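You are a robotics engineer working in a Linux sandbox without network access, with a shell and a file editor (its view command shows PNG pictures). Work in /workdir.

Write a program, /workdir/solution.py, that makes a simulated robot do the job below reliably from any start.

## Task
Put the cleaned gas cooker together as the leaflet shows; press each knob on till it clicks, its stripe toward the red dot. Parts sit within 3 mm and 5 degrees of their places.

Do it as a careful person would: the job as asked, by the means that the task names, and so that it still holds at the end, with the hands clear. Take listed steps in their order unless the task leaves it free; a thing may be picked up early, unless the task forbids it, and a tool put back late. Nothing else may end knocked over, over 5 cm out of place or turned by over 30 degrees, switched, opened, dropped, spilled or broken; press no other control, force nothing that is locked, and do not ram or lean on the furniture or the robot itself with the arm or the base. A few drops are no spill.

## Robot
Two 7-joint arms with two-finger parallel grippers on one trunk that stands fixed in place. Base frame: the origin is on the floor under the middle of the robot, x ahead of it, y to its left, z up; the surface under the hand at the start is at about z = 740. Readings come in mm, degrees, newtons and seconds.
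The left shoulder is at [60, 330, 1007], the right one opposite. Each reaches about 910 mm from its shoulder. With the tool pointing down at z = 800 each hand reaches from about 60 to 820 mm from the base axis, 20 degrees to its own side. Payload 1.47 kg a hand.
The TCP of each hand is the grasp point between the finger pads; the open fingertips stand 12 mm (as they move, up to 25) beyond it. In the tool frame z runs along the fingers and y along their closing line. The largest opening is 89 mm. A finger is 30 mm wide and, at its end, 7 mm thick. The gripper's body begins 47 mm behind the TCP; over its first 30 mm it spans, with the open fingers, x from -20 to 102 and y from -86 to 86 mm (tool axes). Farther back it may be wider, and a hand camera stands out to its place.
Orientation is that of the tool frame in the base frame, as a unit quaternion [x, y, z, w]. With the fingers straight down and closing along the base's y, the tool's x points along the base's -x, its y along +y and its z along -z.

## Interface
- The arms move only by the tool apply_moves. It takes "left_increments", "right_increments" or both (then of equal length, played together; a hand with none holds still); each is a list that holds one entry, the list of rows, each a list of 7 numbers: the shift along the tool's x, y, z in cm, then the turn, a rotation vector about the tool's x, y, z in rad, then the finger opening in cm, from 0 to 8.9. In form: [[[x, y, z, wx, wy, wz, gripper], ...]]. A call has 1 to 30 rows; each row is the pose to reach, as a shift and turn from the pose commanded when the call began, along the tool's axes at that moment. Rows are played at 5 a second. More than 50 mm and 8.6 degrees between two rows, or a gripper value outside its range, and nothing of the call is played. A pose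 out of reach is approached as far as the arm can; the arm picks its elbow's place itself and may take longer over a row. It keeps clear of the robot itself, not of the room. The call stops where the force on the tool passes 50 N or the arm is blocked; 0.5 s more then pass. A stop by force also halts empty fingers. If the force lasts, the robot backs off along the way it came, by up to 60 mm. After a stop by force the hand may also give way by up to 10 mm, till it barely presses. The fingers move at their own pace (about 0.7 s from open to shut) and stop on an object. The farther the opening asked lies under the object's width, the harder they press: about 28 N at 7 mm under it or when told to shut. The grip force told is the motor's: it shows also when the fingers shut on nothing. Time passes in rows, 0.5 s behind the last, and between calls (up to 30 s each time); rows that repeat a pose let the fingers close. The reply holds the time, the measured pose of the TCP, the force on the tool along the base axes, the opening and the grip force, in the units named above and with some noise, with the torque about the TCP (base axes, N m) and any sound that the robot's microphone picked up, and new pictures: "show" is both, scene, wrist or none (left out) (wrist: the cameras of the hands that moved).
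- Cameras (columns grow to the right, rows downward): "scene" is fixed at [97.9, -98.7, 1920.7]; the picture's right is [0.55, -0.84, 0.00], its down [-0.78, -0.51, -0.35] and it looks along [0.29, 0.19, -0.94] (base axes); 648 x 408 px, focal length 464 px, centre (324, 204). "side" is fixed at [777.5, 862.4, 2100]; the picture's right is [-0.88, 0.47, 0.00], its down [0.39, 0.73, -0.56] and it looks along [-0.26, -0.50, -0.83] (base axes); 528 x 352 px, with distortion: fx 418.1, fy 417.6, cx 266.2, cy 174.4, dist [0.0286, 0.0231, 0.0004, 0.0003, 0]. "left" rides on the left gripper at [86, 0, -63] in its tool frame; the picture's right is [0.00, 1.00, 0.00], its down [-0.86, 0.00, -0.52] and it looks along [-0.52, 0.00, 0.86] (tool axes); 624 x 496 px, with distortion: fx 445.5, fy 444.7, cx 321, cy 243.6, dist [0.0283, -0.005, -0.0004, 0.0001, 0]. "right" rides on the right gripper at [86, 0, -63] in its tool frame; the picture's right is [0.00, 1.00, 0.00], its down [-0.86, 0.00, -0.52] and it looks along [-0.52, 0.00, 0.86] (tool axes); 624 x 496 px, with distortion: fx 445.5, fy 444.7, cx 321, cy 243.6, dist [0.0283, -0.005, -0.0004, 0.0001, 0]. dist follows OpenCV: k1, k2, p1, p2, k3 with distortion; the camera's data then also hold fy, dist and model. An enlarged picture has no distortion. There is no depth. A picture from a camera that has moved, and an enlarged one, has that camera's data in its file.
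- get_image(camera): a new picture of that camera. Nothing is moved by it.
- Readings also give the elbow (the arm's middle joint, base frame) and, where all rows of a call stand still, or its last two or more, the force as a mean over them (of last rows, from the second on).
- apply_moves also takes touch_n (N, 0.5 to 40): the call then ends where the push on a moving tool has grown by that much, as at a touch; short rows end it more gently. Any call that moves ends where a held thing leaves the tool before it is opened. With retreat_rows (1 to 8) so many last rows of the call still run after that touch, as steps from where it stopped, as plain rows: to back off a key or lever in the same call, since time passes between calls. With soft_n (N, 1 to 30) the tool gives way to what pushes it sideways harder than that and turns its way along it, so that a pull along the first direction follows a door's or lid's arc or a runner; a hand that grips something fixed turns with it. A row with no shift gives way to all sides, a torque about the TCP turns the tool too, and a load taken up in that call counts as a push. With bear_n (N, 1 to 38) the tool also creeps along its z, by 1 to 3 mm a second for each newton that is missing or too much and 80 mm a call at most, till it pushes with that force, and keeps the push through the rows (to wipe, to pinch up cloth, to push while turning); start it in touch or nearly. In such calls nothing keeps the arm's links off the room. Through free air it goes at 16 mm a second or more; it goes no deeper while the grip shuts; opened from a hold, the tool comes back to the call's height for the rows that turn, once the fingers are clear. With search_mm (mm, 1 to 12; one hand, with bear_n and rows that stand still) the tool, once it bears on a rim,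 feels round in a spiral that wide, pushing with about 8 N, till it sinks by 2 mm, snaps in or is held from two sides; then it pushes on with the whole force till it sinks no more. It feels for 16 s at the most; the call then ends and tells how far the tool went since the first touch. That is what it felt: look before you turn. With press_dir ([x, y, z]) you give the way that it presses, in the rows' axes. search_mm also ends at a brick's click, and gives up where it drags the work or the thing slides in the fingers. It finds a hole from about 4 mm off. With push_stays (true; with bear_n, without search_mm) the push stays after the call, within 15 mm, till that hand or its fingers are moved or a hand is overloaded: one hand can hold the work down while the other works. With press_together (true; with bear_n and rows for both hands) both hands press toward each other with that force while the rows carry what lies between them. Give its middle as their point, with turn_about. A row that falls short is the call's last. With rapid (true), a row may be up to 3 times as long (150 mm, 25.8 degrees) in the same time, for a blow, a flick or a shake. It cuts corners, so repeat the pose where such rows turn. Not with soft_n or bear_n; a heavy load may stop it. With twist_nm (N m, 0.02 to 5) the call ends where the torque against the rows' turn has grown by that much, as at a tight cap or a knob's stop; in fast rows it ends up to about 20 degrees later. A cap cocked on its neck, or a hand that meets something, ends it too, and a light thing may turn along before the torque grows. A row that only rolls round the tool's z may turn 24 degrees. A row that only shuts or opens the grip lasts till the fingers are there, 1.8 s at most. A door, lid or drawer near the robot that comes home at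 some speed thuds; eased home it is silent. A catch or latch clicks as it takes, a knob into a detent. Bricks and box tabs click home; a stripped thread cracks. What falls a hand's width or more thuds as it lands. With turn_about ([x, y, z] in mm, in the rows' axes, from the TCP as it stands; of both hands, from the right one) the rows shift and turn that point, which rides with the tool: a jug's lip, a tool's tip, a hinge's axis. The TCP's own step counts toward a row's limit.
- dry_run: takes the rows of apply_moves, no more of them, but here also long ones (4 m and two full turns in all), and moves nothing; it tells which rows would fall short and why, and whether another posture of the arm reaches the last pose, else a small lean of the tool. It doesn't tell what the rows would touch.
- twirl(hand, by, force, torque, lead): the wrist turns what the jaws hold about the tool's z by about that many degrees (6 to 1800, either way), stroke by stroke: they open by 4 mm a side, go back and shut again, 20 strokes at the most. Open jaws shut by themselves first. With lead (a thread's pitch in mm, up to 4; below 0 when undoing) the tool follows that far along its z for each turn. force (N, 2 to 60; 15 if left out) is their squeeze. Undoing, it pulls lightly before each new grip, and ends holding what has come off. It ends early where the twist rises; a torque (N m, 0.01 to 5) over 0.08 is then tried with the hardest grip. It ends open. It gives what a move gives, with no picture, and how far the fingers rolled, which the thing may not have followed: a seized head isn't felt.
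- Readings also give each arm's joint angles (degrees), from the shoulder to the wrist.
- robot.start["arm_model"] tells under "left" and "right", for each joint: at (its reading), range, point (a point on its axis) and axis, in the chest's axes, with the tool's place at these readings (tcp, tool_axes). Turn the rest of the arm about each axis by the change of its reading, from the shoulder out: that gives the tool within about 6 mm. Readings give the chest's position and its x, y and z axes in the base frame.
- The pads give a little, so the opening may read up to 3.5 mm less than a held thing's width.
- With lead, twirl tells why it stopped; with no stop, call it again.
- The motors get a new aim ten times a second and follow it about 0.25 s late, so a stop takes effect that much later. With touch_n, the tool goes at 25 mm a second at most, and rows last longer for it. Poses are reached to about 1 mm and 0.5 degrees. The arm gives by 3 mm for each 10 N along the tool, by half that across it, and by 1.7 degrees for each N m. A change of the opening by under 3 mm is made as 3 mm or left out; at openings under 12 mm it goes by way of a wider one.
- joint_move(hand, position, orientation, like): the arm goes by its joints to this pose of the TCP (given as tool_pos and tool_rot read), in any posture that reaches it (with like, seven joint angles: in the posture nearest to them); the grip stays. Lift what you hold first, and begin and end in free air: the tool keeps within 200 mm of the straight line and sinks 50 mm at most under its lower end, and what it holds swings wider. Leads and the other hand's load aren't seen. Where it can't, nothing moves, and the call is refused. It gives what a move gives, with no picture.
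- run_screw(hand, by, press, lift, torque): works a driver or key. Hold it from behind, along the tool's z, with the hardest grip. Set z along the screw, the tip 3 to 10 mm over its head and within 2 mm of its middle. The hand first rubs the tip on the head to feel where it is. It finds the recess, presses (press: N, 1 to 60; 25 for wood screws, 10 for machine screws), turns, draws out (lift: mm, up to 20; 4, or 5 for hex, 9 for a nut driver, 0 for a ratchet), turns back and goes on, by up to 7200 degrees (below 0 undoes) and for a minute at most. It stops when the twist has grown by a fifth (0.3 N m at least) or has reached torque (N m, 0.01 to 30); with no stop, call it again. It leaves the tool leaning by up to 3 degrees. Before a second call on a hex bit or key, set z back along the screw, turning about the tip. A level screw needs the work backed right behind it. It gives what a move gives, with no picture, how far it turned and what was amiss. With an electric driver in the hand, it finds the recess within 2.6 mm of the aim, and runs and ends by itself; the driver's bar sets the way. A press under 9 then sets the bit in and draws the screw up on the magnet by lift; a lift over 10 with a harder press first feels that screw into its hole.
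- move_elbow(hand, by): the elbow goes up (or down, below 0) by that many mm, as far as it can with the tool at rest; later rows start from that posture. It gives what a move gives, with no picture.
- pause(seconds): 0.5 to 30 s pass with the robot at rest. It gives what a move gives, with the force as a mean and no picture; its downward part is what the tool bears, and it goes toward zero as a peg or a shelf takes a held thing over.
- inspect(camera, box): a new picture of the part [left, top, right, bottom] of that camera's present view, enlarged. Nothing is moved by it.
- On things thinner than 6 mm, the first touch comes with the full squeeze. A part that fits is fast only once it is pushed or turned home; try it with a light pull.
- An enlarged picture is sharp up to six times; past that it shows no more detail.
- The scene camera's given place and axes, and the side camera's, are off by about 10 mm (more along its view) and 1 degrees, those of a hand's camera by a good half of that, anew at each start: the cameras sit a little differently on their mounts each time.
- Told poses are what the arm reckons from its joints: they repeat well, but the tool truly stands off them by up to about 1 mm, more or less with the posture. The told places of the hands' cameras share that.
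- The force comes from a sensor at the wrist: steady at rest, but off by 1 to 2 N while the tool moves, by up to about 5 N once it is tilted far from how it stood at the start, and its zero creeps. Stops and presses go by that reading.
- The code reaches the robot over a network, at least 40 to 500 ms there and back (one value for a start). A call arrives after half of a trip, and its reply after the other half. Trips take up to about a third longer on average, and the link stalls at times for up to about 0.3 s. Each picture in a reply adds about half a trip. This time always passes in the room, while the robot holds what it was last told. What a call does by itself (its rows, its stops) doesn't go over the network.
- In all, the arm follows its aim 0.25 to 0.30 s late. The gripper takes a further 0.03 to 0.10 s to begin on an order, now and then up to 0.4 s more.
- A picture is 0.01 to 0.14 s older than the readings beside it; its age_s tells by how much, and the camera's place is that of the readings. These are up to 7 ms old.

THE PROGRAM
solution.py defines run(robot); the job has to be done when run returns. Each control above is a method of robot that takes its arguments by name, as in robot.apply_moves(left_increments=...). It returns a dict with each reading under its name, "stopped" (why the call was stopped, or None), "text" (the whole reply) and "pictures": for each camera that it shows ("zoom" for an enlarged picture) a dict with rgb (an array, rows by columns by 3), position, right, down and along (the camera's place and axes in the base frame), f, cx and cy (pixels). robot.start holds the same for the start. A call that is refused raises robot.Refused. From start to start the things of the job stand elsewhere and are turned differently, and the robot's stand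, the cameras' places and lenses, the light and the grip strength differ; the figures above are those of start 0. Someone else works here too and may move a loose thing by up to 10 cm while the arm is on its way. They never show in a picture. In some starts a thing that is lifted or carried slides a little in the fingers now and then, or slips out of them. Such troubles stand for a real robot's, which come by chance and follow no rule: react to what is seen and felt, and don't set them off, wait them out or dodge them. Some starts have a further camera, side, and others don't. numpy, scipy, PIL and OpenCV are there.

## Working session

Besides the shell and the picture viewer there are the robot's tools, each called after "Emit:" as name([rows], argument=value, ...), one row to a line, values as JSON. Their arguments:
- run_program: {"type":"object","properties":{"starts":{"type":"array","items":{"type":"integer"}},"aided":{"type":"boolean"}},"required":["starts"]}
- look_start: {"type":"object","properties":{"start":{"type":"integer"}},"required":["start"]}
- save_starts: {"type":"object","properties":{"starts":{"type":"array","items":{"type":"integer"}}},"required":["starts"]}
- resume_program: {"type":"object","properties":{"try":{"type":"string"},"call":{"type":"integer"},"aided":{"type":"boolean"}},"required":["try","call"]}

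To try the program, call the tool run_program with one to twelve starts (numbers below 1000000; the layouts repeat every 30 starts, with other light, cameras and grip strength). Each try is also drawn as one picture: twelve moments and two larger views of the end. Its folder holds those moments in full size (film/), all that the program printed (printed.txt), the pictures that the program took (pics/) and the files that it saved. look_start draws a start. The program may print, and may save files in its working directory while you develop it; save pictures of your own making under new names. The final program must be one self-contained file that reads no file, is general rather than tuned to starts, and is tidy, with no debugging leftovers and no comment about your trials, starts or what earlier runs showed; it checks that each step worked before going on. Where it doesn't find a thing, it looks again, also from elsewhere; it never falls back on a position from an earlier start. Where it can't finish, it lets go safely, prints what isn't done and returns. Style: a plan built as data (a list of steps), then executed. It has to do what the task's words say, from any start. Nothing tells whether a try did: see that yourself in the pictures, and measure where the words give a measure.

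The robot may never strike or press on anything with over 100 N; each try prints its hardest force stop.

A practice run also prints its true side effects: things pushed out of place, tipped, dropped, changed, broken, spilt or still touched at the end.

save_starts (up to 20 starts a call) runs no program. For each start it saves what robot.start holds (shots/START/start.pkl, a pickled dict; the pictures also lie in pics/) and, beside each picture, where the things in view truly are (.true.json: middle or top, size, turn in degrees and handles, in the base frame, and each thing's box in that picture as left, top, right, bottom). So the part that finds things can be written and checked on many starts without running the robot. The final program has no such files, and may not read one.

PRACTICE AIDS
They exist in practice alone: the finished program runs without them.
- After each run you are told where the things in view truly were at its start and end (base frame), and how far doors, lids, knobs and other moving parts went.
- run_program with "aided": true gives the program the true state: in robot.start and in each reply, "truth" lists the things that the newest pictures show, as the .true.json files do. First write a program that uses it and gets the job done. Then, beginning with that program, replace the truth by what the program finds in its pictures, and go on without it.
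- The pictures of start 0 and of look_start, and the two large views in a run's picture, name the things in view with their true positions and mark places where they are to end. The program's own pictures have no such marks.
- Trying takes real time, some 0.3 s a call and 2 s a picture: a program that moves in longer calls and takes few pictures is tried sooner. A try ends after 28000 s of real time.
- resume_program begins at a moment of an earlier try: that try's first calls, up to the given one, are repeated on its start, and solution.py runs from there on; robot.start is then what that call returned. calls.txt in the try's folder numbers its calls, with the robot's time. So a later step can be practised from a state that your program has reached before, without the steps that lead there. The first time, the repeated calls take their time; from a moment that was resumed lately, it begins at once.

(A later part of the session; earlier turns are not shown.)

```bash
cd /workdir && cat src/c_vision.py
```

```text
# --------------------------------------------------------------------------- seeing

CAMERA_MOUNT = shift(86, 0, -63) @ turn("y", -31.15) @ turn("z", 90)
PADS = shift(z=16)

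Match = namedtuple("Match", "shape pose share evidence seen")


def overlap(first, second):
    """Whether two things, each with a shape and a pose, would take up the same room."""
    gap = norm(first.pose[:2, 3] - second.pose[:2, 3])
    return gap < 0.7 * (first.shape.radius + second.shape.radius)


def best_of(matches):
    return max(matches, key=lambda match: match.evidence, default=None)


def without_overlaps(matches):
    """Of matches that claim the same room, keeps the one with the most evidence."""
    kept = []
    for match in sorted(matches, key=lambda match: -match.evidence):
        if not any(overlap(match, other) for other in kept):
            kept.append(match)
    return kept


def fingertip(opening):
    """How far beyond the TCP the fingers end; they swing forward as they close."""
    return np.interp(opening, [0, 15, 30, 45, 60, 75, 89], [24.1, 25.1, 24.8, 23.5, 21, 17.1, 12.3])


def finger_boxes(opening):
    """Pad, back and knuckle of both fingers, as boxes in the tool's axes."""
    inner, end = opening / 2, fingertip(opening)
    one = [((-15, inner, end - 39), (15, inner + 7, end)),
           ((-8, inner + 7, end - 45), (8, inner + 14, end - 7)),
           ((-14, inner, end - 58), (14, inner + 19, end - 39))]
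    return [np.sort(np.multiply(box, (1, side, 1)), axis=0) for side in (1, -1) for box in one]


def refine(views, shape, pose, leeway, frame=None, tolerance=1.6):
    """Pulls a shape onto the edges in these views and tells how well it then agrees with them.

    leeway is how far it is likely to be shifted along and turned round the frame's axes.
    """
    frame = shift(*pose[:3, 3]) if frame is None else frame
    sights = [(view, view.edges_in_sight(shape, pose)) for view in views]
    change, moved = np.zeros(6), pose
    for width in np.geomspace(tolerance, 0.35, 7):
        pulls = np.vstack([view.pull(edges, moved, frame, width) for view, edges in sights])
        rates, misses, weights = pulls[:, :6] * leeway, pulls[:, 6], pulls[:, 7]
        weighted = rates.T * weights
        change += np.linalg.solve(weighted @ rates + np.eye(6), weighted @ misses - change)
        moved = frame @ motion(change * leeway) @ inverse(frame) @ pose
    lengths = np.concatenate([norm(edges[:, 3:], axis=1) for _, edges in sights])
    agreed, seen = np.hstack([view.compare(edges, moved, 0.6)[:2] for view, edges in sights]) @ lengths
    return Match(shape, moved, agreed / max(seen, 1), agreed - 0.25 * seen, seen / max(lengths.sum(), 1))


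def middle(thing):
    return transform(thing.pose, (0, 0, thing.shape.height / 2))


def firmness(views, match):
    """The share of a match's edges that agree, among those that run in its worst direction."""
    totals = np.array([0, 0.2 * match.shape.radius * len(views)])
    for view in views:
        edges = view.edges_in_sight(match.shape, match.pose)
        agreement, shown, _, normals, _ = view.compare(edges, match.pose, 0.6)
        facing = (normals @ circle(1, 0)[:8, :2].T) ** 6 * norm(edges[:, 3:], axis=1)[:, None]
        totals += min(zip(agreement @ facing, shown @ facing), key=lambda pair: pair[0] / (pair[1] + 1))
    return totals[0] / totals[1]


def matches_in_attitudes(views, shape, attitudes, places, step):
    """Matches of a shape whose middle is at one of the places that go with its attitude.

    Their evidence is their firmness, to which the straight lines of a background add little.
    """
    guesses, matches, tried = [], [], []
    for attitude in attitudes:
        poses = level_poses(places(attitude), [0]) @ attitude
        scores = sum(view.balanced_scores(shape, poses, 0.7 * step) for view in views)
        guesses += [(scores[best], poses[best]) for best in np.argsort(-scores)[:12]]
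    for _, pose in sorted(guesses, key=lambda guess: -guess[0]):
        frame = pose @ shift(z=shape.height / 2)
        if len(tried) < 60 and sum(norm(frame[:3, 3] - other) < 2 * step for other in tried) < 12:
            tried.append(frame[:3, 3])
            for spin in (0,) if shape.period in (0, 90) else (0, shape.period / 2):
                leeway = [3, 3, 3, 6, 6, 6 * bool(shape.period)]
                rough = refine(views, shape, pose @ turn("z", spin), leeway, frame, step)
                match = refine(views, shape, rough.pose, leeway, frame)
                matches.append(match._replace(evidence=firmness(views, match)))
    return matches


class View:
    """A picture from a hand's camera, with the edges that are in it."""

    def __init__(self, picture, correction, bias, opening):
        axes = np.array([picture["right"], picture["down"], picture["along"]]).T
        self.told = shift(*picture["position"] + bias)
        self.told[:3, :3] = Rotation.from_matrix(axes).as_matrix()
        self.tool = self.told @ inverse(CAMERA_MOUNT)
        self.camera = self.told @ correction
        self.focal = np.array([picture["f"], picture.get("fy", picture["f"])])
        self.centre = np.array([picture["cx"], picture["cy"]]) - 0.5
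        self.rgb = self._undistorted(picture)
        self.size = np.array(self.rgb.shape[1::-1])
        self.sight = np.zeros(self.rgb.shape[:2], np.float32)
        self.sight[3:-3, 3:-3] = 9999
        for box in finger_boxes(opening):
            self.cover(self.tool, box)
        self._find_edges()

    def _undistorted(self, picture):
        matrix = np.eye(3)
        matrix[[0, 1], [0, 1]], matrix[:2, 2] = self.focal, self.centre
        rgb = np.asarray(picture["rgb"], np.uint8)
        maps = cv2.initUndistortRectifyMap(matrix, np.float64(picture.get("dist", [0] * 5)), None,
                                           matrix, rgb.shape[1::-1], cv2.CV_32FC1)
        return cv2.remap(rgb, *maps, cv2.INTER_CUBIC, borderMode=cv2.BORDER_REPLICATE)

    def _find_edges(self):
        """Notes for each pixel the nearest edge point, its normal and how far it is to be trusted."""
        smooth = cv2.GaussianBlur(self.rgb.astype(np.float32), (0, 0), 0.9)
        dx, dy = (cv2.Sobel(smooth, cv2.CV_32F, *order, scale=1 / 8) for order in ((1, 0), (0, 1)))
        xx, yy, xy = (dx * dx).mean(2), (dy * dy).mean(2), (dx * dy).mean(2)
        strength = np.sqrt(xx + yy)
        self.brightness = smooth.mean(2)
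        angle = np.arctan2(2 * xy, xx - yy) / 2
        normals = np.dstack([np.cos(angle), np.sin(angle)])
        pixels = np.dstack(np.indices(strength.shape)[::-1]).astype(np.float32)
        ahead, behind = (cv2.remap(strength, pixels + way * normals, None, cv2.INTER_LINEAR)
                         for way in (1, -1))
        bend = 2 * strength - ahead - behind
        floor = max(1.5, 3 * np.percentile(strength, 35))
        edge = (strength >= np.maximum(ahead, behind)) & (strength > floor) & (bend > 0.1 * strength)
        points = pixels + normals * ((ahead - behind) / (2 * np.maximum(bend, 1e-3)))[..., None]
        nearest = tuple(ndimage.distance_transform_edt(~edge, return_distances=False,
                                                       return_indices=True))
        trust = np.minimum(5 * strength / (cv2.dilate(strength, np.ones((11, 11))) + 1e-3), 1)
        self.nearest_edge = np.dstack([points, normals, trust])[nearest]

    def cover(self, pose, box):
        """Leaves out the part of the picture that this box takes up."""
        corners = transform(inverse(self.camera) @ pose, grid(*zip(*box)))
        if corners[:, 2].min() > 10:
            hull = cv2.convexHull(np.int32(self.pixels(corners).round()))
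            cv2.fillConvexPoly(self.sight, hull, 0)
            cv2.polylines(self.sight, [hull], True, 0, 5)

    def block(self, pose, box):
        """Ends the lines of sight at this box."""
        rays = self.rays(grid(*map(range, self.sight.shape))[:, ::-1]) @ pose[:3, :3]
        depths = (np.array(box) - transform(inverse(pose), self.camera[:3, 3]))[:, None] / (rays + 1e-9)
        enters, leaves = depths.min(0).max(1), depths.max(0).min(1)
        ends = np.where((0 < enters) & (enters < leaves), enters + 3, np.inf)
        self.sight = np.minimum(self.sight, np.float32(ends).reshape(self.sight.shape))

    def pixels(self, local):
        """Where points that are given in the camera's axes lie in the picture."""
        return local[..., :2] / np.maximum(local[..., 2:], 1) * self.focal + self.centre

    def project(self, points):
        return self.pixels(transform(inverse(self.camera), points))

    def cells(self, pixels):
        """The rows and columns of these pixels, held within the picture."""
        cells = np.clip(pixels + 0.5, 0, self.size - 1).astype(np.int32)
        return cells[..., 1], cells[..., 0]

    def shows(self, points):
        return self.sight[self.cells(self.project(points))] > 0

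    def rays(self, pixels):
        return np.c_[(pixels - self.centre) / self.focal, np.ones(len(pixels))] @ self.camera[:3, :3].T

    def on_level(self, pixels, z):
        """The points at height z that show at these pixels."""
        rays, eye = self.rays(pixels), self.camera[:3, 3]
        return eye + rays * (z - eye[2]) / np.minimum(rays[:, 2:], -0.05)

    def compare(self, edges, poses, tolerance):
        """Compares a model's edge points, at each of these poses, with the picture.

        Gives their agreement (-1 to 1), whether they show, their misses in pixels,
        and their normals and places in the camera's axes.
        """
        local = np.float32(inverse(self.camera) @ poses)
        rotations = local[..., :3, :3].swapaxes(-1, -2)
        points = np.float32(edges[:, :3]) @ rotations + local[..., None, :3, 3]
        ways = np.float32(edges[:, 3:]) @ rotations
        ways = ways[..., :2] * points[..., 2:] - points[..., :2] * ways[..., 2:]
        normals = ways[..., ::-1] * np.float32([-1, 1]) / (norm(ways, axis=-1, keepdims=True) + 1e-6)
        pixels = self.pixels(points)
        cells = self.cells(pixels)
        found, shown = self.nearest_edge[cells], self.sight[cells] > points[..., 2].clip(1)
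        offsets = found[..., :2] - pixels
        width = np.maximum(tolerance * self.focal[0] / np.maximum(points[..., 2], 1), 1.0)
        aligned = 2 * (found[..., 2:4] * normals).sum(-1) ** 4 - 1
        agreement = np.maximum(aligned, -0.4) * np.exp(-(offsets ** 2).sum(-1) / (2 * width ** 2))
        return agreement * found[..., 4] * shown, shown, (offsets * normals).sum(-1), normals, points

    def contrast(self, shape, poses):
        """How much darker the shape's dark points are than its light ones, from -1 to 1."""
        if not shape.shades:
            return np.zeros(poses.shape[:-2])
        local = inverse(self.camera) @ poses
        places = (points @ local[..., :3, :3].swapaxes(-1, -2) + local[..., None, :3, 3]
                  for points in shape.shades)
        dark, light = (self.brightness[self.cells(self.pixels(each))].mean(-1) for each in places)
        return (light - dark) / (light + dark + 1)

    def agreements(self, edges, poses, tolerance):
        batches = np.array_split(poses, 1 + len(poses) * len(edges) // 50000)
        return np.vstack([self.compare(edges, batch, tolerance)[0] for batch in batches])

    def agreed(self, edges, poses, tolerance):
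        """The length of these edges that agrees with the picture, at each pose."""
        return self.agreements(edges, poses, tolerance) @ norm(edges[:, 3:], axis=1)

    def balanced_scores(self, shape, poses, tolerance):
        """The share of edges that agree at each of these parallel poses, all directions counting alike."""
        edges = self.edges_in_sight(shape, poses.mean(0), most=64)
        normals = self.compare(edges, poses.mean(0), tolerance)[3]
        weights = 1 / ((normals @ normals.T) ** 6).sum(1).clip(1)
        return self.agreements(edges, poses, tolerance) @ weights / max(weights.sum(), 1)

    def scores(self, shape, edges, poses, tolerance):
        """How well these edges of the shape, and its shades, agree with the picture at each pose."""
        return (self.agreed(edges, poses, tolerance) / max(length(edges), 1)
                + 0.7 * self.contrast(shape, poses))

    def edges_in_sight(self, shape, pose, most=None):
        return shape.edges_seen_from(transform(inverse(pose), self.camera[:3, 3]), most)

    def pull(self, edges, pose, frame, tolerance):
        """How the misses of edges change with a motion in this frame, the misses and their weights."""
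        agreement, _, misses, normals, points = self.compare(edges, pose, tolerance)
        local, depth = inverse(self.camera) @ frame, np.maximum(points[:, 2:], 1)
        slopes = np.c_[normals, -(normals * points[:, :2] / depth).sum(1)] * self.focal[0] / depth
        turning = np.cross(points - local[:3, 3], slopes) * np.pi / 180
        return np.c_[slopes @ local[:3, :3], turning @ local[:3, :3], misses, agreement.clip(0)]

    def locate(self, shape, pose, within, any_turn=False, tries=8):
        """The best match of a shape that is slid and turned on its level, up to so far from a pose."""
        step = max(1.5, within / 8)
        half_turn = shape.period / 2 if any_turn else min(shape.period / 2, 8)
        spots = pose[:3, 3] + grid(span(within, step), span(within, step), [0])
        poses = level_poses(spots, span(half_turn, np.degrees(step / shape.radius)))
        poses = poses @ shift(*-pose[:3, 3]) @ pose
        scores = self.scores(shape, self.edges_in_sight(shape, pose), poses, 0.7 * step)
        return best_of(refine([self], shape, each, [3, 3, 0, 0, 0, 10 * bool(shape.period)], None, width)
                       for each, width in zip(poses[np.argsort(-scores)], [step] + [1] * (tries - 1)))

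    def locate_held(self, shape, in_hand):
        """The best match of a shape that may have slid and swung between the finger pads."""
        pads, pose = self.tool @ PADS, self.tool @ in_hand
        slides = grid(span(9, 1.5), [0], span(12, 1.5), [0], span(18, 3), [0])
        poses = pads @ np.array([motion(slide) for slide in slides]) @ inverse(pads) @ pose
        likeliest = np.argsort(-self.agreed(self.edges_in_sight(shape, pose), poses, 1.0))[:6]
        unmoved, *slid = (refine([self], shape, each, [2, 0.5, 2, 1, 4, 1], pads)
                          for each in [pose, *poses[likeliest]])
        best = best_of(slid)
        return best if best.share > unmoved.share + 0.1 else unmoved

    def search(self, shape, spots, count):
        """The few best matches of an upright shape at these spots, which form a grid."""
        spots = spots[self.shows(spots + (0, 0, shape.height / 2))]
        turns = np.arange(0, 90, 6) if shape is PAN_SUPPORT else [0]
        if not len(spots):
            return []
        poses = level_poses(spots, turns)
        scores = self.scores(shape, shape.plan_edges, poses, 3.0)
        matches = []
        while len(matches) < count and scores.max() > 0.12:
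            best = poses[scores.argmax()]
            scores[norm(poses[:, :2, 3] - best[:2, 3], axis=1) < 0.7 * shape.radius] = 0
            matches.append(self.locate(shape, best, 4.5, any_turn=shape is KNOB, tries=1))
        return matches

    def find_parts(self, level):
        """All parts that stand on this level."""
        corners = self.on_level(grid([0, self.size[0]], [0, self.size[1]]), level)
        low, high = np.clip([corners.min(0), corners.max(0)], *(self.camera[:3, 3] + [[-450], [450]]))
        matches = []
        for shape in KINDS:
            step = 7 if shape is PAN_SUPPORT else 4
            spots = grid(np.arange(low[0], high[0], step), np.arange(low[1], high[1], step), [level])
            for other in matches:
                if other.share > 0.55 and other.shape is not LARGE_CAP:
                    spots = spots[norm(spots - other.pose[:3, 3], axis=1) > 0.8 * other.shape.radius]
            matches += [match for match in self.search(shape, spots, 6) if match.share > 0.42
                        and match.seen > (0.6 if shape is PAN_SUPPORT else 0.85)
                        and self.contrast(shape, match.pose) >= 0]
        return without_overlaps(matches)

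    def dots(self):
        """Small round dark spots on a light ground: their pixels, and which of them are red."""
        green = self.rgb[..., 1].astype(np.float32)
        ground = cv2.morphologyEx(cv2.blur(green, (3, 3)), cv2.MORPH_CLOSE, np.ones((35, 35)))
        darkness = 1 - green / np.maximum(ground, 1)
        count, labels, stats, _ = cv2.connectedComponentsWithStats(np.uint8(darkness > 0.35))
        spots = []
        for label in range(1, count):
            left, top, width, height, area = stats[label]
            window = np.s_[max(top - 3, 0):top + height + 3, max(left - 3, 0):left + width + 3]
            inside = labels[window] == label
            alone = np.count_nonzero(labels[window]) == area and self.sight[window].all()
            if alone and 4 <= area <= 1200 and area > 0.55 * width * height:
                row, column = ndimage.center_of_mass(np.clip(darkness[window] - 0.15, 0, 0.45))
                colour = self.rgb[window][inside].mean(0)
                spots.append((column + window[1].start, row + window[0].start,
                              colour[0] > 1.6 * colour[1]))
        spots = np.reshape(spots, (-1, 3))
        return spots[:, :2], spots[:, 2] > 0
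```

```bash
cd /workdir && cat src/d_hand.py src/e_bench.py
```

```text
# --------------------------------------------------------------------------- moving

WIDE_OPEN = 89.0
WRIST = 0, 0, -247


class Trouble(Exception):
    """Something did not work as it should."""


def hand_boxes(opening):
    """The fingers, their links, the camera and the wrist, as boxes in the tool's axes."""
    links = opening / 2 + 42
    return [*finger_boxes(opening), ((-20, -links, -77), (20, links, -47)),
            ((20, -16, -85), (104, 16, -44)), ((-40, -60, -150), (40, 60, -77)),
            ((-50, -50, -300), (50, 50, -150))]


@functools.cache
def hand_points(opening):
    return np.vstack([surface_points([box], max(11, norm(np.subtract(*box)) / 5))
                      for box in hand_boxes(opening)])


def tool_pose(yaw, tilt=0.0):
    """Fingers down, the camera on the side of yaw, and the fingers tilted toward that side."""
    return turn("z", yaw) @ DOWN @ turn("y", tilt)


def subdivide(poses, step, turn_step=8.0):
    """The poses after the first, with enough others between them for steps of this size."""
    fine = []
    for start, end in zip(poses, poses[1:]):
        distance, angle = apart(start, end)
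        count = int(np.ceil(max(distance / step, angle / turn_step, 1)))
        whole = between(start, end)
        fine += [start @ motion(whole * (k + 1) / count) for k in range(count)]
    return fine


class Hand:
    """One arm, with its gripper and its camera."""

    def __init__(self, robot, side):
        self.robot, self.side = robot, side
        self.outward = 1 if side == "left" else -1
        self.shoulder = np.add(robot.start["chest position"], (60, 330 * self.outward, 0))
        self.camera_correction, self.camera_bias, self.offset = np.eye(4), np.zeros(3), np.zeros(3)
        self.ordered_opening, self.parked = WIDE_OPEN, False
        self._read(robot.start)

    def _read(self, reply):
        self.told = shift(*reply[f"{self.side}_tool_pos"])
        self.told[:3, :3] = Rotation.from_quat(reply[f"{self.side}_tool_rot"]).as_matrix()
        self.opening = reply[f"{self.side}_gripper_width"]
        self.joints = reply[f"{self.side}_joint angles"]
        return reply

    @property
    def pose(self):
        """The tool's pose, in the frame that the camera's place is told in."""
        return shift(*self.offset) @ self.told

    def _increments(self, poses):
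        rows, last = [], np.zeros(3)
        for pose in poses:
            way, rotation = np.split(between(self.pose, pose), 2)
            other_way_round = rotation * (1 - 360 / max(norm(rotation), 1e-9))
            last = min(rotation, other_way_round, key=lambda vector: norm(vector - last))
            rows.append([*way / 10, *np.radians(last), self.ordered_opening / 10])
        return {f"{self.side}_increments": [np.round(rows, 5).tolist()]}

    def play(self, poses, **options):
        try:
            return self._read(self.robot.apply_moves(**self._increments(poses), **options))
        except self.robot.Refused as refusal:
            raise Trouble(f"a move was refused ({refusal})") from refusal

    def move(self, poses, step=40.0, **options):
        """Goes through these poses; gives the reason if it is stopped on the way."""
        rows = subdivide([self.pose, *poses], step)
        rows.append(rows[-1])
        for first in range(0, len(rows), 30):
            stopped = self.play(rows[first:first + 30], **options)["stopped"]
            if stopped:
                return stopped
        return None

    def can_follow(self, poses):
        every = 1 + len(poses) // 28
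        rows = self._increments([*poses[every::every], poses[-1]])
        return "fall short" not in self.robot.dry_run(**rows)["text"]

    def settle(self, goal):
        """Goes to a pose nearby, and takes out most of what the joints' friction leaves."""
        stopped = self.move([goal], step=10)
        for _ in range(3):
            if stopped or apart(self.pose, goal)[0] < 0.45:
                break
            stopped = self.move([self.pose @ motion(between(self.pose, goal) / 2)])
        if stopped or apart(self.pose, goal)[0] > 3:
            raise Trouble(stopped or f"the {self.side} hand fell short of its goal")

    def set_opening(self, opening):
        if opening != self.ordered_opening:
            self.ordered_opening = opening
            self.play([self.pose])

    def withdraw(self, opening, distance=32):
        """Opens the fingers and draws them straight back."""
        self.set_opening(opening)
        self.move([self.pose @ shift(z=-distance)], step=8)

    def press(self, force, **options):
        """Bears straight down with this force; tells whether a click was heard."""
        down = (-self.pose[2, :3]).round(4).tolist()
        return "heard" in self.play([self.pose] * 5, bear_n=force, press_dir=down, **options)

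    def look(self):
        picture = self.play([self.pose], show="wrist")["pictures"][self.side]
        view = View(picture, self.camera_correction, self.camera_bias, self.opening)
        self.offset = view.tool[:3, 3] - self.told[:3, 3]
        return view

    def posture(self, pose):
        """With the elbow up: the wrist's bearing, its distance out and up, and the tool's roll."""
        x, y, up = transform(pose, WRIST) - self.shoulder
        bearing = np.degrees(np.arctan2(y, x))
        return bearing, np.hypot(x, y), up, wrap(heading(pose @ DOWN) - bearing)

    def strain(self, pose):
        """Near 0 for an easy pose; from 1 on, too far, too near or too twisted for the arm."""
        _, out, up, roll = self.posture(pose)
        across = norm(transform(pose, WRIST) - self.shoulder + (0, 660 * self.outward, 0))
        limits = ((np.hypot(out - 76, up) - 580) / 62, (280 - out) / 90, (420 - across) / 190,
                  (abs(roll) - 130) / 35)
        return max(0, *limits) ** 2 + abs(roll) / 3600

    def unwind(self):
        """Takes a twist out of the shoulder's joints; the hand has to be in free air."""
        _, lift, twist, bend, _, pitch, _ = self.joints
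        if abs(twist) < 25:
            return
        bearing, _, _, roll = self.posture(self.pose)
        like = [-self.outward * bearing, lift * np.cos(np.radians(twist)), 0, bend, 0, pitch,
                self.outward * roll]
        orientation = Rotation.from_matrix(self.told[:3, :3]).as_quat().tolist()
        with contextlib.suppress(self.robot.Refused):
            self._read(self.robot.joint_move(hand=self.side, position=self.told[:3, 3].tolist(),
                                             orientation=orientation, like=list(map(float, like))))

    def crossing(self, start, goal):
        """Poses along a line that bends round the shoulder, with the wrist kept in its range."""
        (bearing, out, _, roll), (end_bearing, end_out, _, end_roll) = map(self.posture, (start, goal))
        swing = wrap(end_bearing - bearing) + end_roll - roll
        tilt = between(turn("z", swing) @ start, goal) * (0, 0, 0, 1, 1, 1)
        way = goal[:3, 3] - start[:3, 3]
        count = int(max(norm(way) / 30, abs(swing) / 7, norm(tilt) / 7)) + 1
        poses = []
        for share in np.arange(1, count + 1) / count:
            pose = turn("z", swing * share) @ start @ motion(tilt * share)
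            pose[:3, 3] = start[:3, 3] + way * share
            here, distance = self.posture(pose)[:2]
            push = max(0, min(out, end_out, 260) - distance)
            poses.append(shift(*transform(turn("z", here), (push, 0, 0))) @ pose)
        return poses


# ------------------------------------------------------------------------ the bench

TABLE_HEIGHT = 740.0
COOKER_VIEWPOINTS = ((470, 60), (470, -150), (470, 270), (330, 60), (640, 60))
# Spots to look down on, in the cooker's axes, for the left hand; the right hand mirrors them.
VIEWPOINTS = ((-110, 130), (-110, 450), (150, 400))
MORE_VIEWPOINTS = ((-190, 0), (-190, 290), (20, 330), (20, 580), (-230, 600), (280, 520), (120, 90))
# Views for calibration: the spot's y in the cooker's axes, the roll, the tilt and the distance.
CALIBRATION_VIEWS = ((0, 0, 31, 300), (20, 0, 0, 270), (100, 90, 0, 170), (100, 150, -15, 210),
                     (100, 0, 0, 160), (100, -90, 0, 170), (60, -140, 10, 260))


@dataclass(eq=False)
class Part:
    shape: Shape
    pose: np.ndarray
    evidence: float = np.inf
    fitted: bool = False


def pair_dots(view, cooker):
    """Pairs the cooker's dots with their pixels, given a rough pose of the cooker."""
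    pixels, is_red = view.dots()
    seen = transform(inverse(cooker), view.on_level(pixels, cooker[2, 3]))
    best = np.zeros((0, 2), int)
    for offset in (seen[is_red, None] - DOTS[DOT_IS_RED]).reshape(-1, 3):
        near = norm(seen[:, None] - offset - DOTS, axis=2) < 8
        pairs = np.argwhere(near & (is_red[:, None] == DOT_IS_RED))
        if norm(offset) < 45 and len(pairs) > max(2, len(best)):
            best = pairs
    return DOTS[best[:, 1]], pixels[best[:, 0]]


def rough_cooker_pose(view):
    """The cooker's pose from its two red dots, or None if the view doesn't show them."""
    pixels, is_red = view.dots()
    reds = view.on_level(pixels[is_red], TABLE_HEIGHT + COOKER_HEIGHT)
    for left, right in itertools.permutations(reds, 2):
        x, y, _ = left - right
        pose = shift(*(left + right) / 2) @ turn("z", np.degrees(np.arctan2(-x, y)))
        pose = pose @ shift(-DOTS[0, 0])
        if abs(np.hypot(x, y) - 2 * BURNER_Y) < 15 and len(pair_dots(view, pose)[0]) >= 4:
            return pose
    return None


def fit_camera(sightings, cooker):
    """The camera's correction and the cooker's pose that best explain these views of the dots."""
    def unpack(values):
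        return motion(values[:6]), cooker @ shift(*values[6:8]) @ turn("z", values[8])

    def misses(values):
        correction, pose = unpack(values)
        found = [view.pixels(transform(inverse(view.told @ correction) @ pose, dots)) - pixels
                 for view, dots, pixels in sightings]
        return np.r_[np.vstack(found).ravel(), values[:6] / (30, 30, 30, 3, 3, 3)]

    if sum(len(dots) > 0 for _, dots, _ in sightings) < 4:
        raise Trouble("a hand's camera saw too little of the cooker's dots")
    fit = optimize.least_squares(misses, np.zeros(9), loss="soft_l1", f_scale=0.7)
    if np.median(np.abs(fit.fun)) > 1.2:
        raise Trouble("a hand's camera could not be calibrated on the cooker's dots")
    return unpack(fit.x)


class Relief:
    """The height of the table and of the things on it, each widened by a margin."""
    CELL = 3.0

    def __init__(self, table, things, margin):
        points = np.vstack([transform(thing.pose, thing.shape.skin) for thing in things] + [(0, 0, 0)])
        border = margin + 6 * self.CELL
        self.corner = points[:, :2].min(0) - border
        self.heights = np.full(np.int32((np.ptp(points[:, :2], axis=0) + 2 * border) / self.CELL), table)
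        np.maximum.at(self.heights, self.cells(points), points[:, 2])
        self.heights = ndimage.maximum_filter(self.heights, 5 + 2 * round(margin / self.CELL))
        self.heights = ndimage.minimum_filter(self.heights, 5)

    def cells(self, points):
        cells = np.int32((points[..., :2] - self.corner) / self.CELL + 0.5)
        return tuple(np.moveaxis(np.clip(cells, 0, np.subtract(self.heights.shape, 1)), -1, 0))

    def depths(self, points):
        return self.heights[self.cells(points)] - points[..., 2]

    def lift(self, points):
        """How far each set of points has to be raised to rest on the relief."""
        return self.depths(points).max(-1)


class Bench:
    """The two hands, what they know of the things on the table, and their ways among them."""

    def __init__(self, robot):
        self.hands = [Hand(robot, "left"), Hand(robot, "right")]
        self.cooker = None
        self.burner_y = {}
        self.parts = []

    @property
    def table(self):
        return TABLE_HEIGHT if self.cooker is None else self.cooker[2, 3] - COOKER_HEIGHT

    def other(self, hand):
        return self.hands[hand is self.hands[0]]

    def loose(self, shape):
        return [part for part in self.parts if part.shape is shape and not part.fitted]

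    def clearance(self, points, without=None):
        """How far each of these points is from the cooker and the parts."""
        room = np.full(points.shape[:-1], 40.0)
        low = points[..., 2] < self.table + 170
        if self.cooker is None or not low.any():
            return room
        points = points[low]
        gaps = COOKER.distance(transform(inverse(self.cooker), points))
        for part in self.parts:
            local = transform(inverse(part.pose), points)
            near = norm(local, axis=1) < part.shape.radius + part.shape.height + 40
            if part is not without and near.any():
                gaps[near] = np.minimum(gaps[near], part.shape.distance(local[near]))
        room[low] = np.minimum(gaps, 40)
        return room

    def into_leaflet(self, points):
        """How far these points reach into the room that is left to the leaflet, behind the cooker."""
        if self.cooker is None:
            return 0
        x, y, z = transform(inverse(self.cooker), points).reshape(-1, 3).T
        return max(0, np.min([x - 170, 310 - np.abs(y), 255 - z], 0).max())

    def before_leaflet(self, pose):
        """The pose, drawn straight toward the robot till it is well in front of the leaflet."""
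        if self.cooker is None or pose[2, 3] > self.table + 310:
            return pose
        depth = transform(inverse(self.cooker), pose[:3, 3])[0]
        return shift(*self.cooker[:3, 0] * min(0, 30 - depth)) @ pose

    def relief(self, margin, parts=None):
        cooker = [] if self.cooker is None else [Part(COOKER, self.cooker)]
        return Relief(self.table, cooker + (self.parts if parts is None else parts), margin)

    def route(self, hand, goal, load=None):
        """The way up, across and down to the goal, or None if the arm has none.

        load is a held part, with its pose in the tool's axes; it is carried no higher than needed.
        """
        corners = [hand.pose, goal]
        if norm(goal[:2, 3] - hand.pose[:2, 3]) > 40 or apart(*corners)[1] > 30:
            corners[1:1] = map(self.before_leaflet, corners)
        poses = np.array([hand.pose, *itertools.chain(*map(hand.crossing, corners, corners[1:]))])
        bodies, lifts = [(hand_points(round(hand.opening)), 15)], [np.zeros(len(poses))]
        if load:
            bodies.append((transform(load.pose, load.shape.skin[:400]), 7))
            poses[1:-1, 2, 3] = poses[:, 2, 3].min()
        for points, margin in bodies:
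            swept = np.array([transform(pose, points) for pose in poses])
            lifts += [self.table + (36 if load else 72) - swept[..., 2].min(1),
                      self.relief(margin).lift(swept) + 14]
        heights = poses[:, 2, 3] + np.max(lifts, 0)
        along = np.r_[0, np.cumsum(norm(np.diff(poses[:, :2, 3], axis=0), axis=1))]
        poses[:, 2, 3] = (heights - (np.abs(along - along[:, None]) - 30).clip(0)).max(1)
        poses = [*poses, goal]
        easy = max(map(hand.strain, poses)) < max(1.2, hand.strain(poses[0]) + 0.1)
        return poses if easy and hand.can_follow(poses) else None

    def go(self, hand, goals, load=None):
        """Takes the hand to the first of these goals that it has a way to, and gives its number."""
        for second_try in (False, True):
            if second_try:
                self.unwind_aloft(hand)
            for number, goal in enumerate(goals):
                poses = self.route(hand, goal, load)
                if poses:
                    hand.parked = False
                    if stopped := hand.move(poses, step=30 if load else 45):
                        raise Trouble(stopped)
                    return number
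        raise Trouble(f"the {hand.side} hand found no way to its goal")

    def unwind_aloft(self, hand):
        aloft = shift(z=max(0, self.table + 300 - hand.pose[2, 3])) @ self.before_leaflet(hand.pose)
        poses = abs(hand.joints[2]) > 25 and self.route(hand, aloft)
        if poses and not hand.move(poses):
            hand.unwind()

    def travel(self, hand, goals, load=None):
        """Like go, once the other hand is out of the way and this one's joints have room to turn."""
        self.park(self.other(hand))
        if not load and max(abs(hand.joints[0]), abs(hand.joints[2])) > 120:
            self.unwind_aloft(hand)
        return self.go(hand, goals, load)

    def park(self, hand):
        if not hand.parked:
            spot = hand.shoulder + (230, 270 * hand.outward, 70)
            self.go(hand, [shift(*spot) @ tool_pose(yaw * hand.outward) for yaw in (50, 0, 100)])
            hand.unwind()
            hand.parked = True

    def look(self, hand):
        view = hand.look()
        if self.cooker is not None:
            view.block(self.cooker, COOKER_BODY)
        return view

    def look_at(self, hand, spot, distance, tilt, roll=0):
        """A view with this spot in its middle, taken with about this roll of the wrist."""
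        bearing = np.degrees(np.arctan2(*(spot - hand.shoulder)[1::-1]))
        aim = transform(CAMERA_MOUNT, (0, 0, distance))
        goals, relief, body = [], self.relief(15), hand_points(WIDE_OPEN)
        for extra, change in itertools.product((0, -15, 15), (0, -30, 30, -60, 60, -100, 100, -140, 140)):
            goal = shift(*spot) @ tool_pose(bearing + roll + change, tilt + extra) @ shift(*-aim)
            goal[2, 3] += max(0, relief.lift(transform(goal, body)) + 10)
            if hand.strain(goal) < 0.7 and self.into_leaflet(transform(goal, body)) < 40:
                goals.append(goal)
        hand.set_opening(WIDE_OPEN)
        self.travel(hand, goals)
        return self.look(hand)

    def look_down(self, hand, spot, distance=430):
        return self.look_at(hand, np.r_[spot[:2], self.table], distance, tilt=31)

    def find_cooker(self):
        hand = self.hands[0]
        for spot in COOKER_VIEWPOINTS:
            self.cooker = rough_cooker_pose(self.look_down(hand, spot, 450))
            if self.cooker is not None:
                return
        raise Trouble("the cooker was not found")

    def feel_cooker_top(self, hand):
        """The height at which the fingertips touch the cooker's top."""
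        hand.set_opening(20)
        above = self.cooker @ shift(*FREE_SPOT) @ shift(z=50)
        self.travel(hand, [above @ tool_pose(yaw) for yaw in (0, 180)])
        start = hand.pose
        touched = hand.move([shift(z=-45) @ start], step=3, touch_n=3)
        height = hand.pose[2, 3] - fingertip(hand.opening)
        hand.move([start])
        if not touched:
            raise Trouble("the cooker's top was not felt where it was seen")
        return height

    def calibrate(self, hand):
        """Finds how the hand's camera sits, and makes it agree with the other on the cooker."""
        sightings = []
        for y, roll, tilt, distance in CALIBRATION_VIEWS:
            spot = transform(self.cooker, (SPINDLE_X + 10, y * hand.outward, 0))
            with contextlib.suppress(Trouble):
                view = self.look_at(hand, spot, distance, tilt, roll)
                sightings.append((view, *pair_dots(view, self.cooker)))
        felt = shift(z=self.feel_cooker_top(hand) - self.cooker[2, 3]) @ self.cooker
        hand.camera_correction, cooker = fit_camera(sightings, felt)
        if hand is self.hands[0]:
            self.cooker = cooker
        spindle = SPINDLE_X, BURNER_Y * hand.outward, 0
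        hand.camera_bias = transform(self.cooker, spindle) - transform(cooker, spindle)

    def tell_burners_apart(self):
        view = self.look_down(self.hands[0], transform(self.cooker, (-20, 0, 0)), 360)

        def bosses(burner_y):
            return [Part(BOSSES[size], self.cooker @ shift(BURNER_X, y, PLATE_TOP), fitted=True)
                    for size, y in burner_y.items()]

        def agreement(burner_y):
            return sum(view.locate(boss.shape, boss.pose, 3).share for boss in bosses(burner_y))

        self.burner_y = max(({"small": y, "large": -y} for y in (BURNER_Y, -BURNER_Y)), key=agreement)
        self.parts += bosses(self.burner_y)

    def survey(self, hand, viewpoint):
        """Looks down on a spot and notes the loose parts that stand round it."""
        x, y = viewpoint
        with contextlib.suppress(Trouble):
            view = self.look_down(hand, transform(self.cooker, (x, y * hand.outward, 0)))
            view.cover(self.cooker, COOKER_BODY)
            for match in view.find_parts(self.table):
                rivals = [part for part in self.parts if overlap(part, match) and not part.fitted]
                if all(match.evidence > part.evidence for part in rivals):
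                    self.parts = [part for part in self.parts if part not in rivals]
                    self.parts.append(Part(match.shape, match.pose, match.evidence))

    def get_to_know(self, shapes):
        """Finds the cooker, calibrates both cameras and looks for a part of each of these shapes."""
        self.park(self.hands[1])
        self.hands[0].unwind()
        self.find_cooker()
        for hand in self.hands:
            self.calibrate(hand)
            if not self.burner_y:
                self.tell_burners_apart()
            for viewpoint in VIEWPOINTS:
                self.survey(hand, viewpoint)
        for hand, viewpoint in itertools.product(self.hands[::-1], MORE_VIEWPOINTS):
            if any(len(self.loose(shape)) < shapes.count(shape) for shape in shapes):
                self.survey(hand, viewpoint)

    def possible(self, views, matches):
        """The matches that rest on something and reach into nothing that is still there, best first."""
        there = [part for part in self.parts
                 if part.fitted or any(overlap(part, match) for match in matches)
                 and firmness(views, refine(views, part.shape, part.pose, [2, 2, 0, 0, 0, 0])) > 0.25]
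        narrow, wide, weighed = self.relief(-3, there), self.relief(3, there), []
        for match in matches:
            skin = transform(match.pose, match.shape.skin)
            sunk, afloat = np.percentile(narrow.depths(skin), 96), -wide.lift(skin)
            doubt = max(0.06 * (sunk - 0.5), min(0.04 * (afloat - 1.5), 0.25), 0)
            known = any(part.shape is match.shape and norm((part.pose - match.pose)[:2, 3]) < 8
                        and norm((part.pose - match.pose)[:3, 3]) < 14 for part in there)
            if match.evidence > 0.15 and doubt < 0.45 and not known:
                weighed.append(match._replace(evidence=match.evidence - doubt))
        return without_overlaps(weighed)

    def hunt(self, views, shape, places, step):
        """Matches of a part that stands upright or, if none of these is good, lies any way up."""
        attitudes, matches = list(shape.attitudes(max(1.6 * step, 6))), []
        for tipped in (False, True):
            group = [attitude for attitude in attitudes if (lean(attitude) > 1) == tipped]
            matches += matches_in_attitudes(views, shape, group, places, step)
            likely = self.possible(views, matches)
            if likely and likely[0].evidence > 0.48:
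                break
        note_hunt(views, shape, self, likely)
        return likely

    def scan(self, hand, shape, spot):
        """Likely matches of a part that rests, any way up, on whatever there is round a spot."""
        views = [self.look_at(hand, spot, 330, 15, roll) for roll in (-105, 105)]
        step = max(5, shape.radius / 13)
        spots = spot + grid(span(130, step), span(130, step), [0])
        reliefs = self.relief(-3), self.relief(-3, [part for part in self.parts if part.fitted])

        def resting_places(attitude):
            skins = np.float32(spots[:, None] + transform(attitude, shape.skin[:100]))
            places = [spots + np.outer(relief.lift(skins), (0, 0, 1)) for relief in reliefs]
            return np.unique(np.vstack(places), axis=0)

        return self.hunt(views, shape, resting_places, step)

    def examine(self, hand, rough):
        """Looks closely, from three sides, at what may be a part; gives its best match, if any."""
        shape, spot = rough.shape, middle(rough)
        views = [self.look_at(hand, spot, 140 + 1.5 * shape.radius, 5, roll) for roll in (115, 0, -115)]
        step = max(2.5, shape.radius / 20)
        places = spot + grid(span(7.5, step), span(7.5, step), span(10, step))
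        return best_of(self.hunt(views, shape, lambda attitude: places, step))

    def find_again(self, shape, last_seen):
        """Looks for a part where it was last seen, then farther and farther off, and notes it."""
        others = transform(self.cooker, grid((-200, 20, 240), np.arange(-550, 551, 220), [0]))
        for x, y, _ in [last_seen, *sorted(others, key=lambda other: norm(other - last_seen))]:
            spot = np.array([x, y, self.table + 30])
            hand = min(self.hands, key=lambda hand: norm(spot - hand.shoulder) + 90 * hand.parked)
            with contextlib.suppress(Trouble):
                for rough in self.scan(hand, shape, spot)[:3]:
                    match = self.examine(hand, rough)
                    if match and match.evidence > 0.3:
                        self.parts = [part for part in self.parts
                                      if part.fitted or norm(middle(part) - middle(match)) > 10]
                        self.parts.append(Part(shape, match.pose))
                        return True
        return False
```

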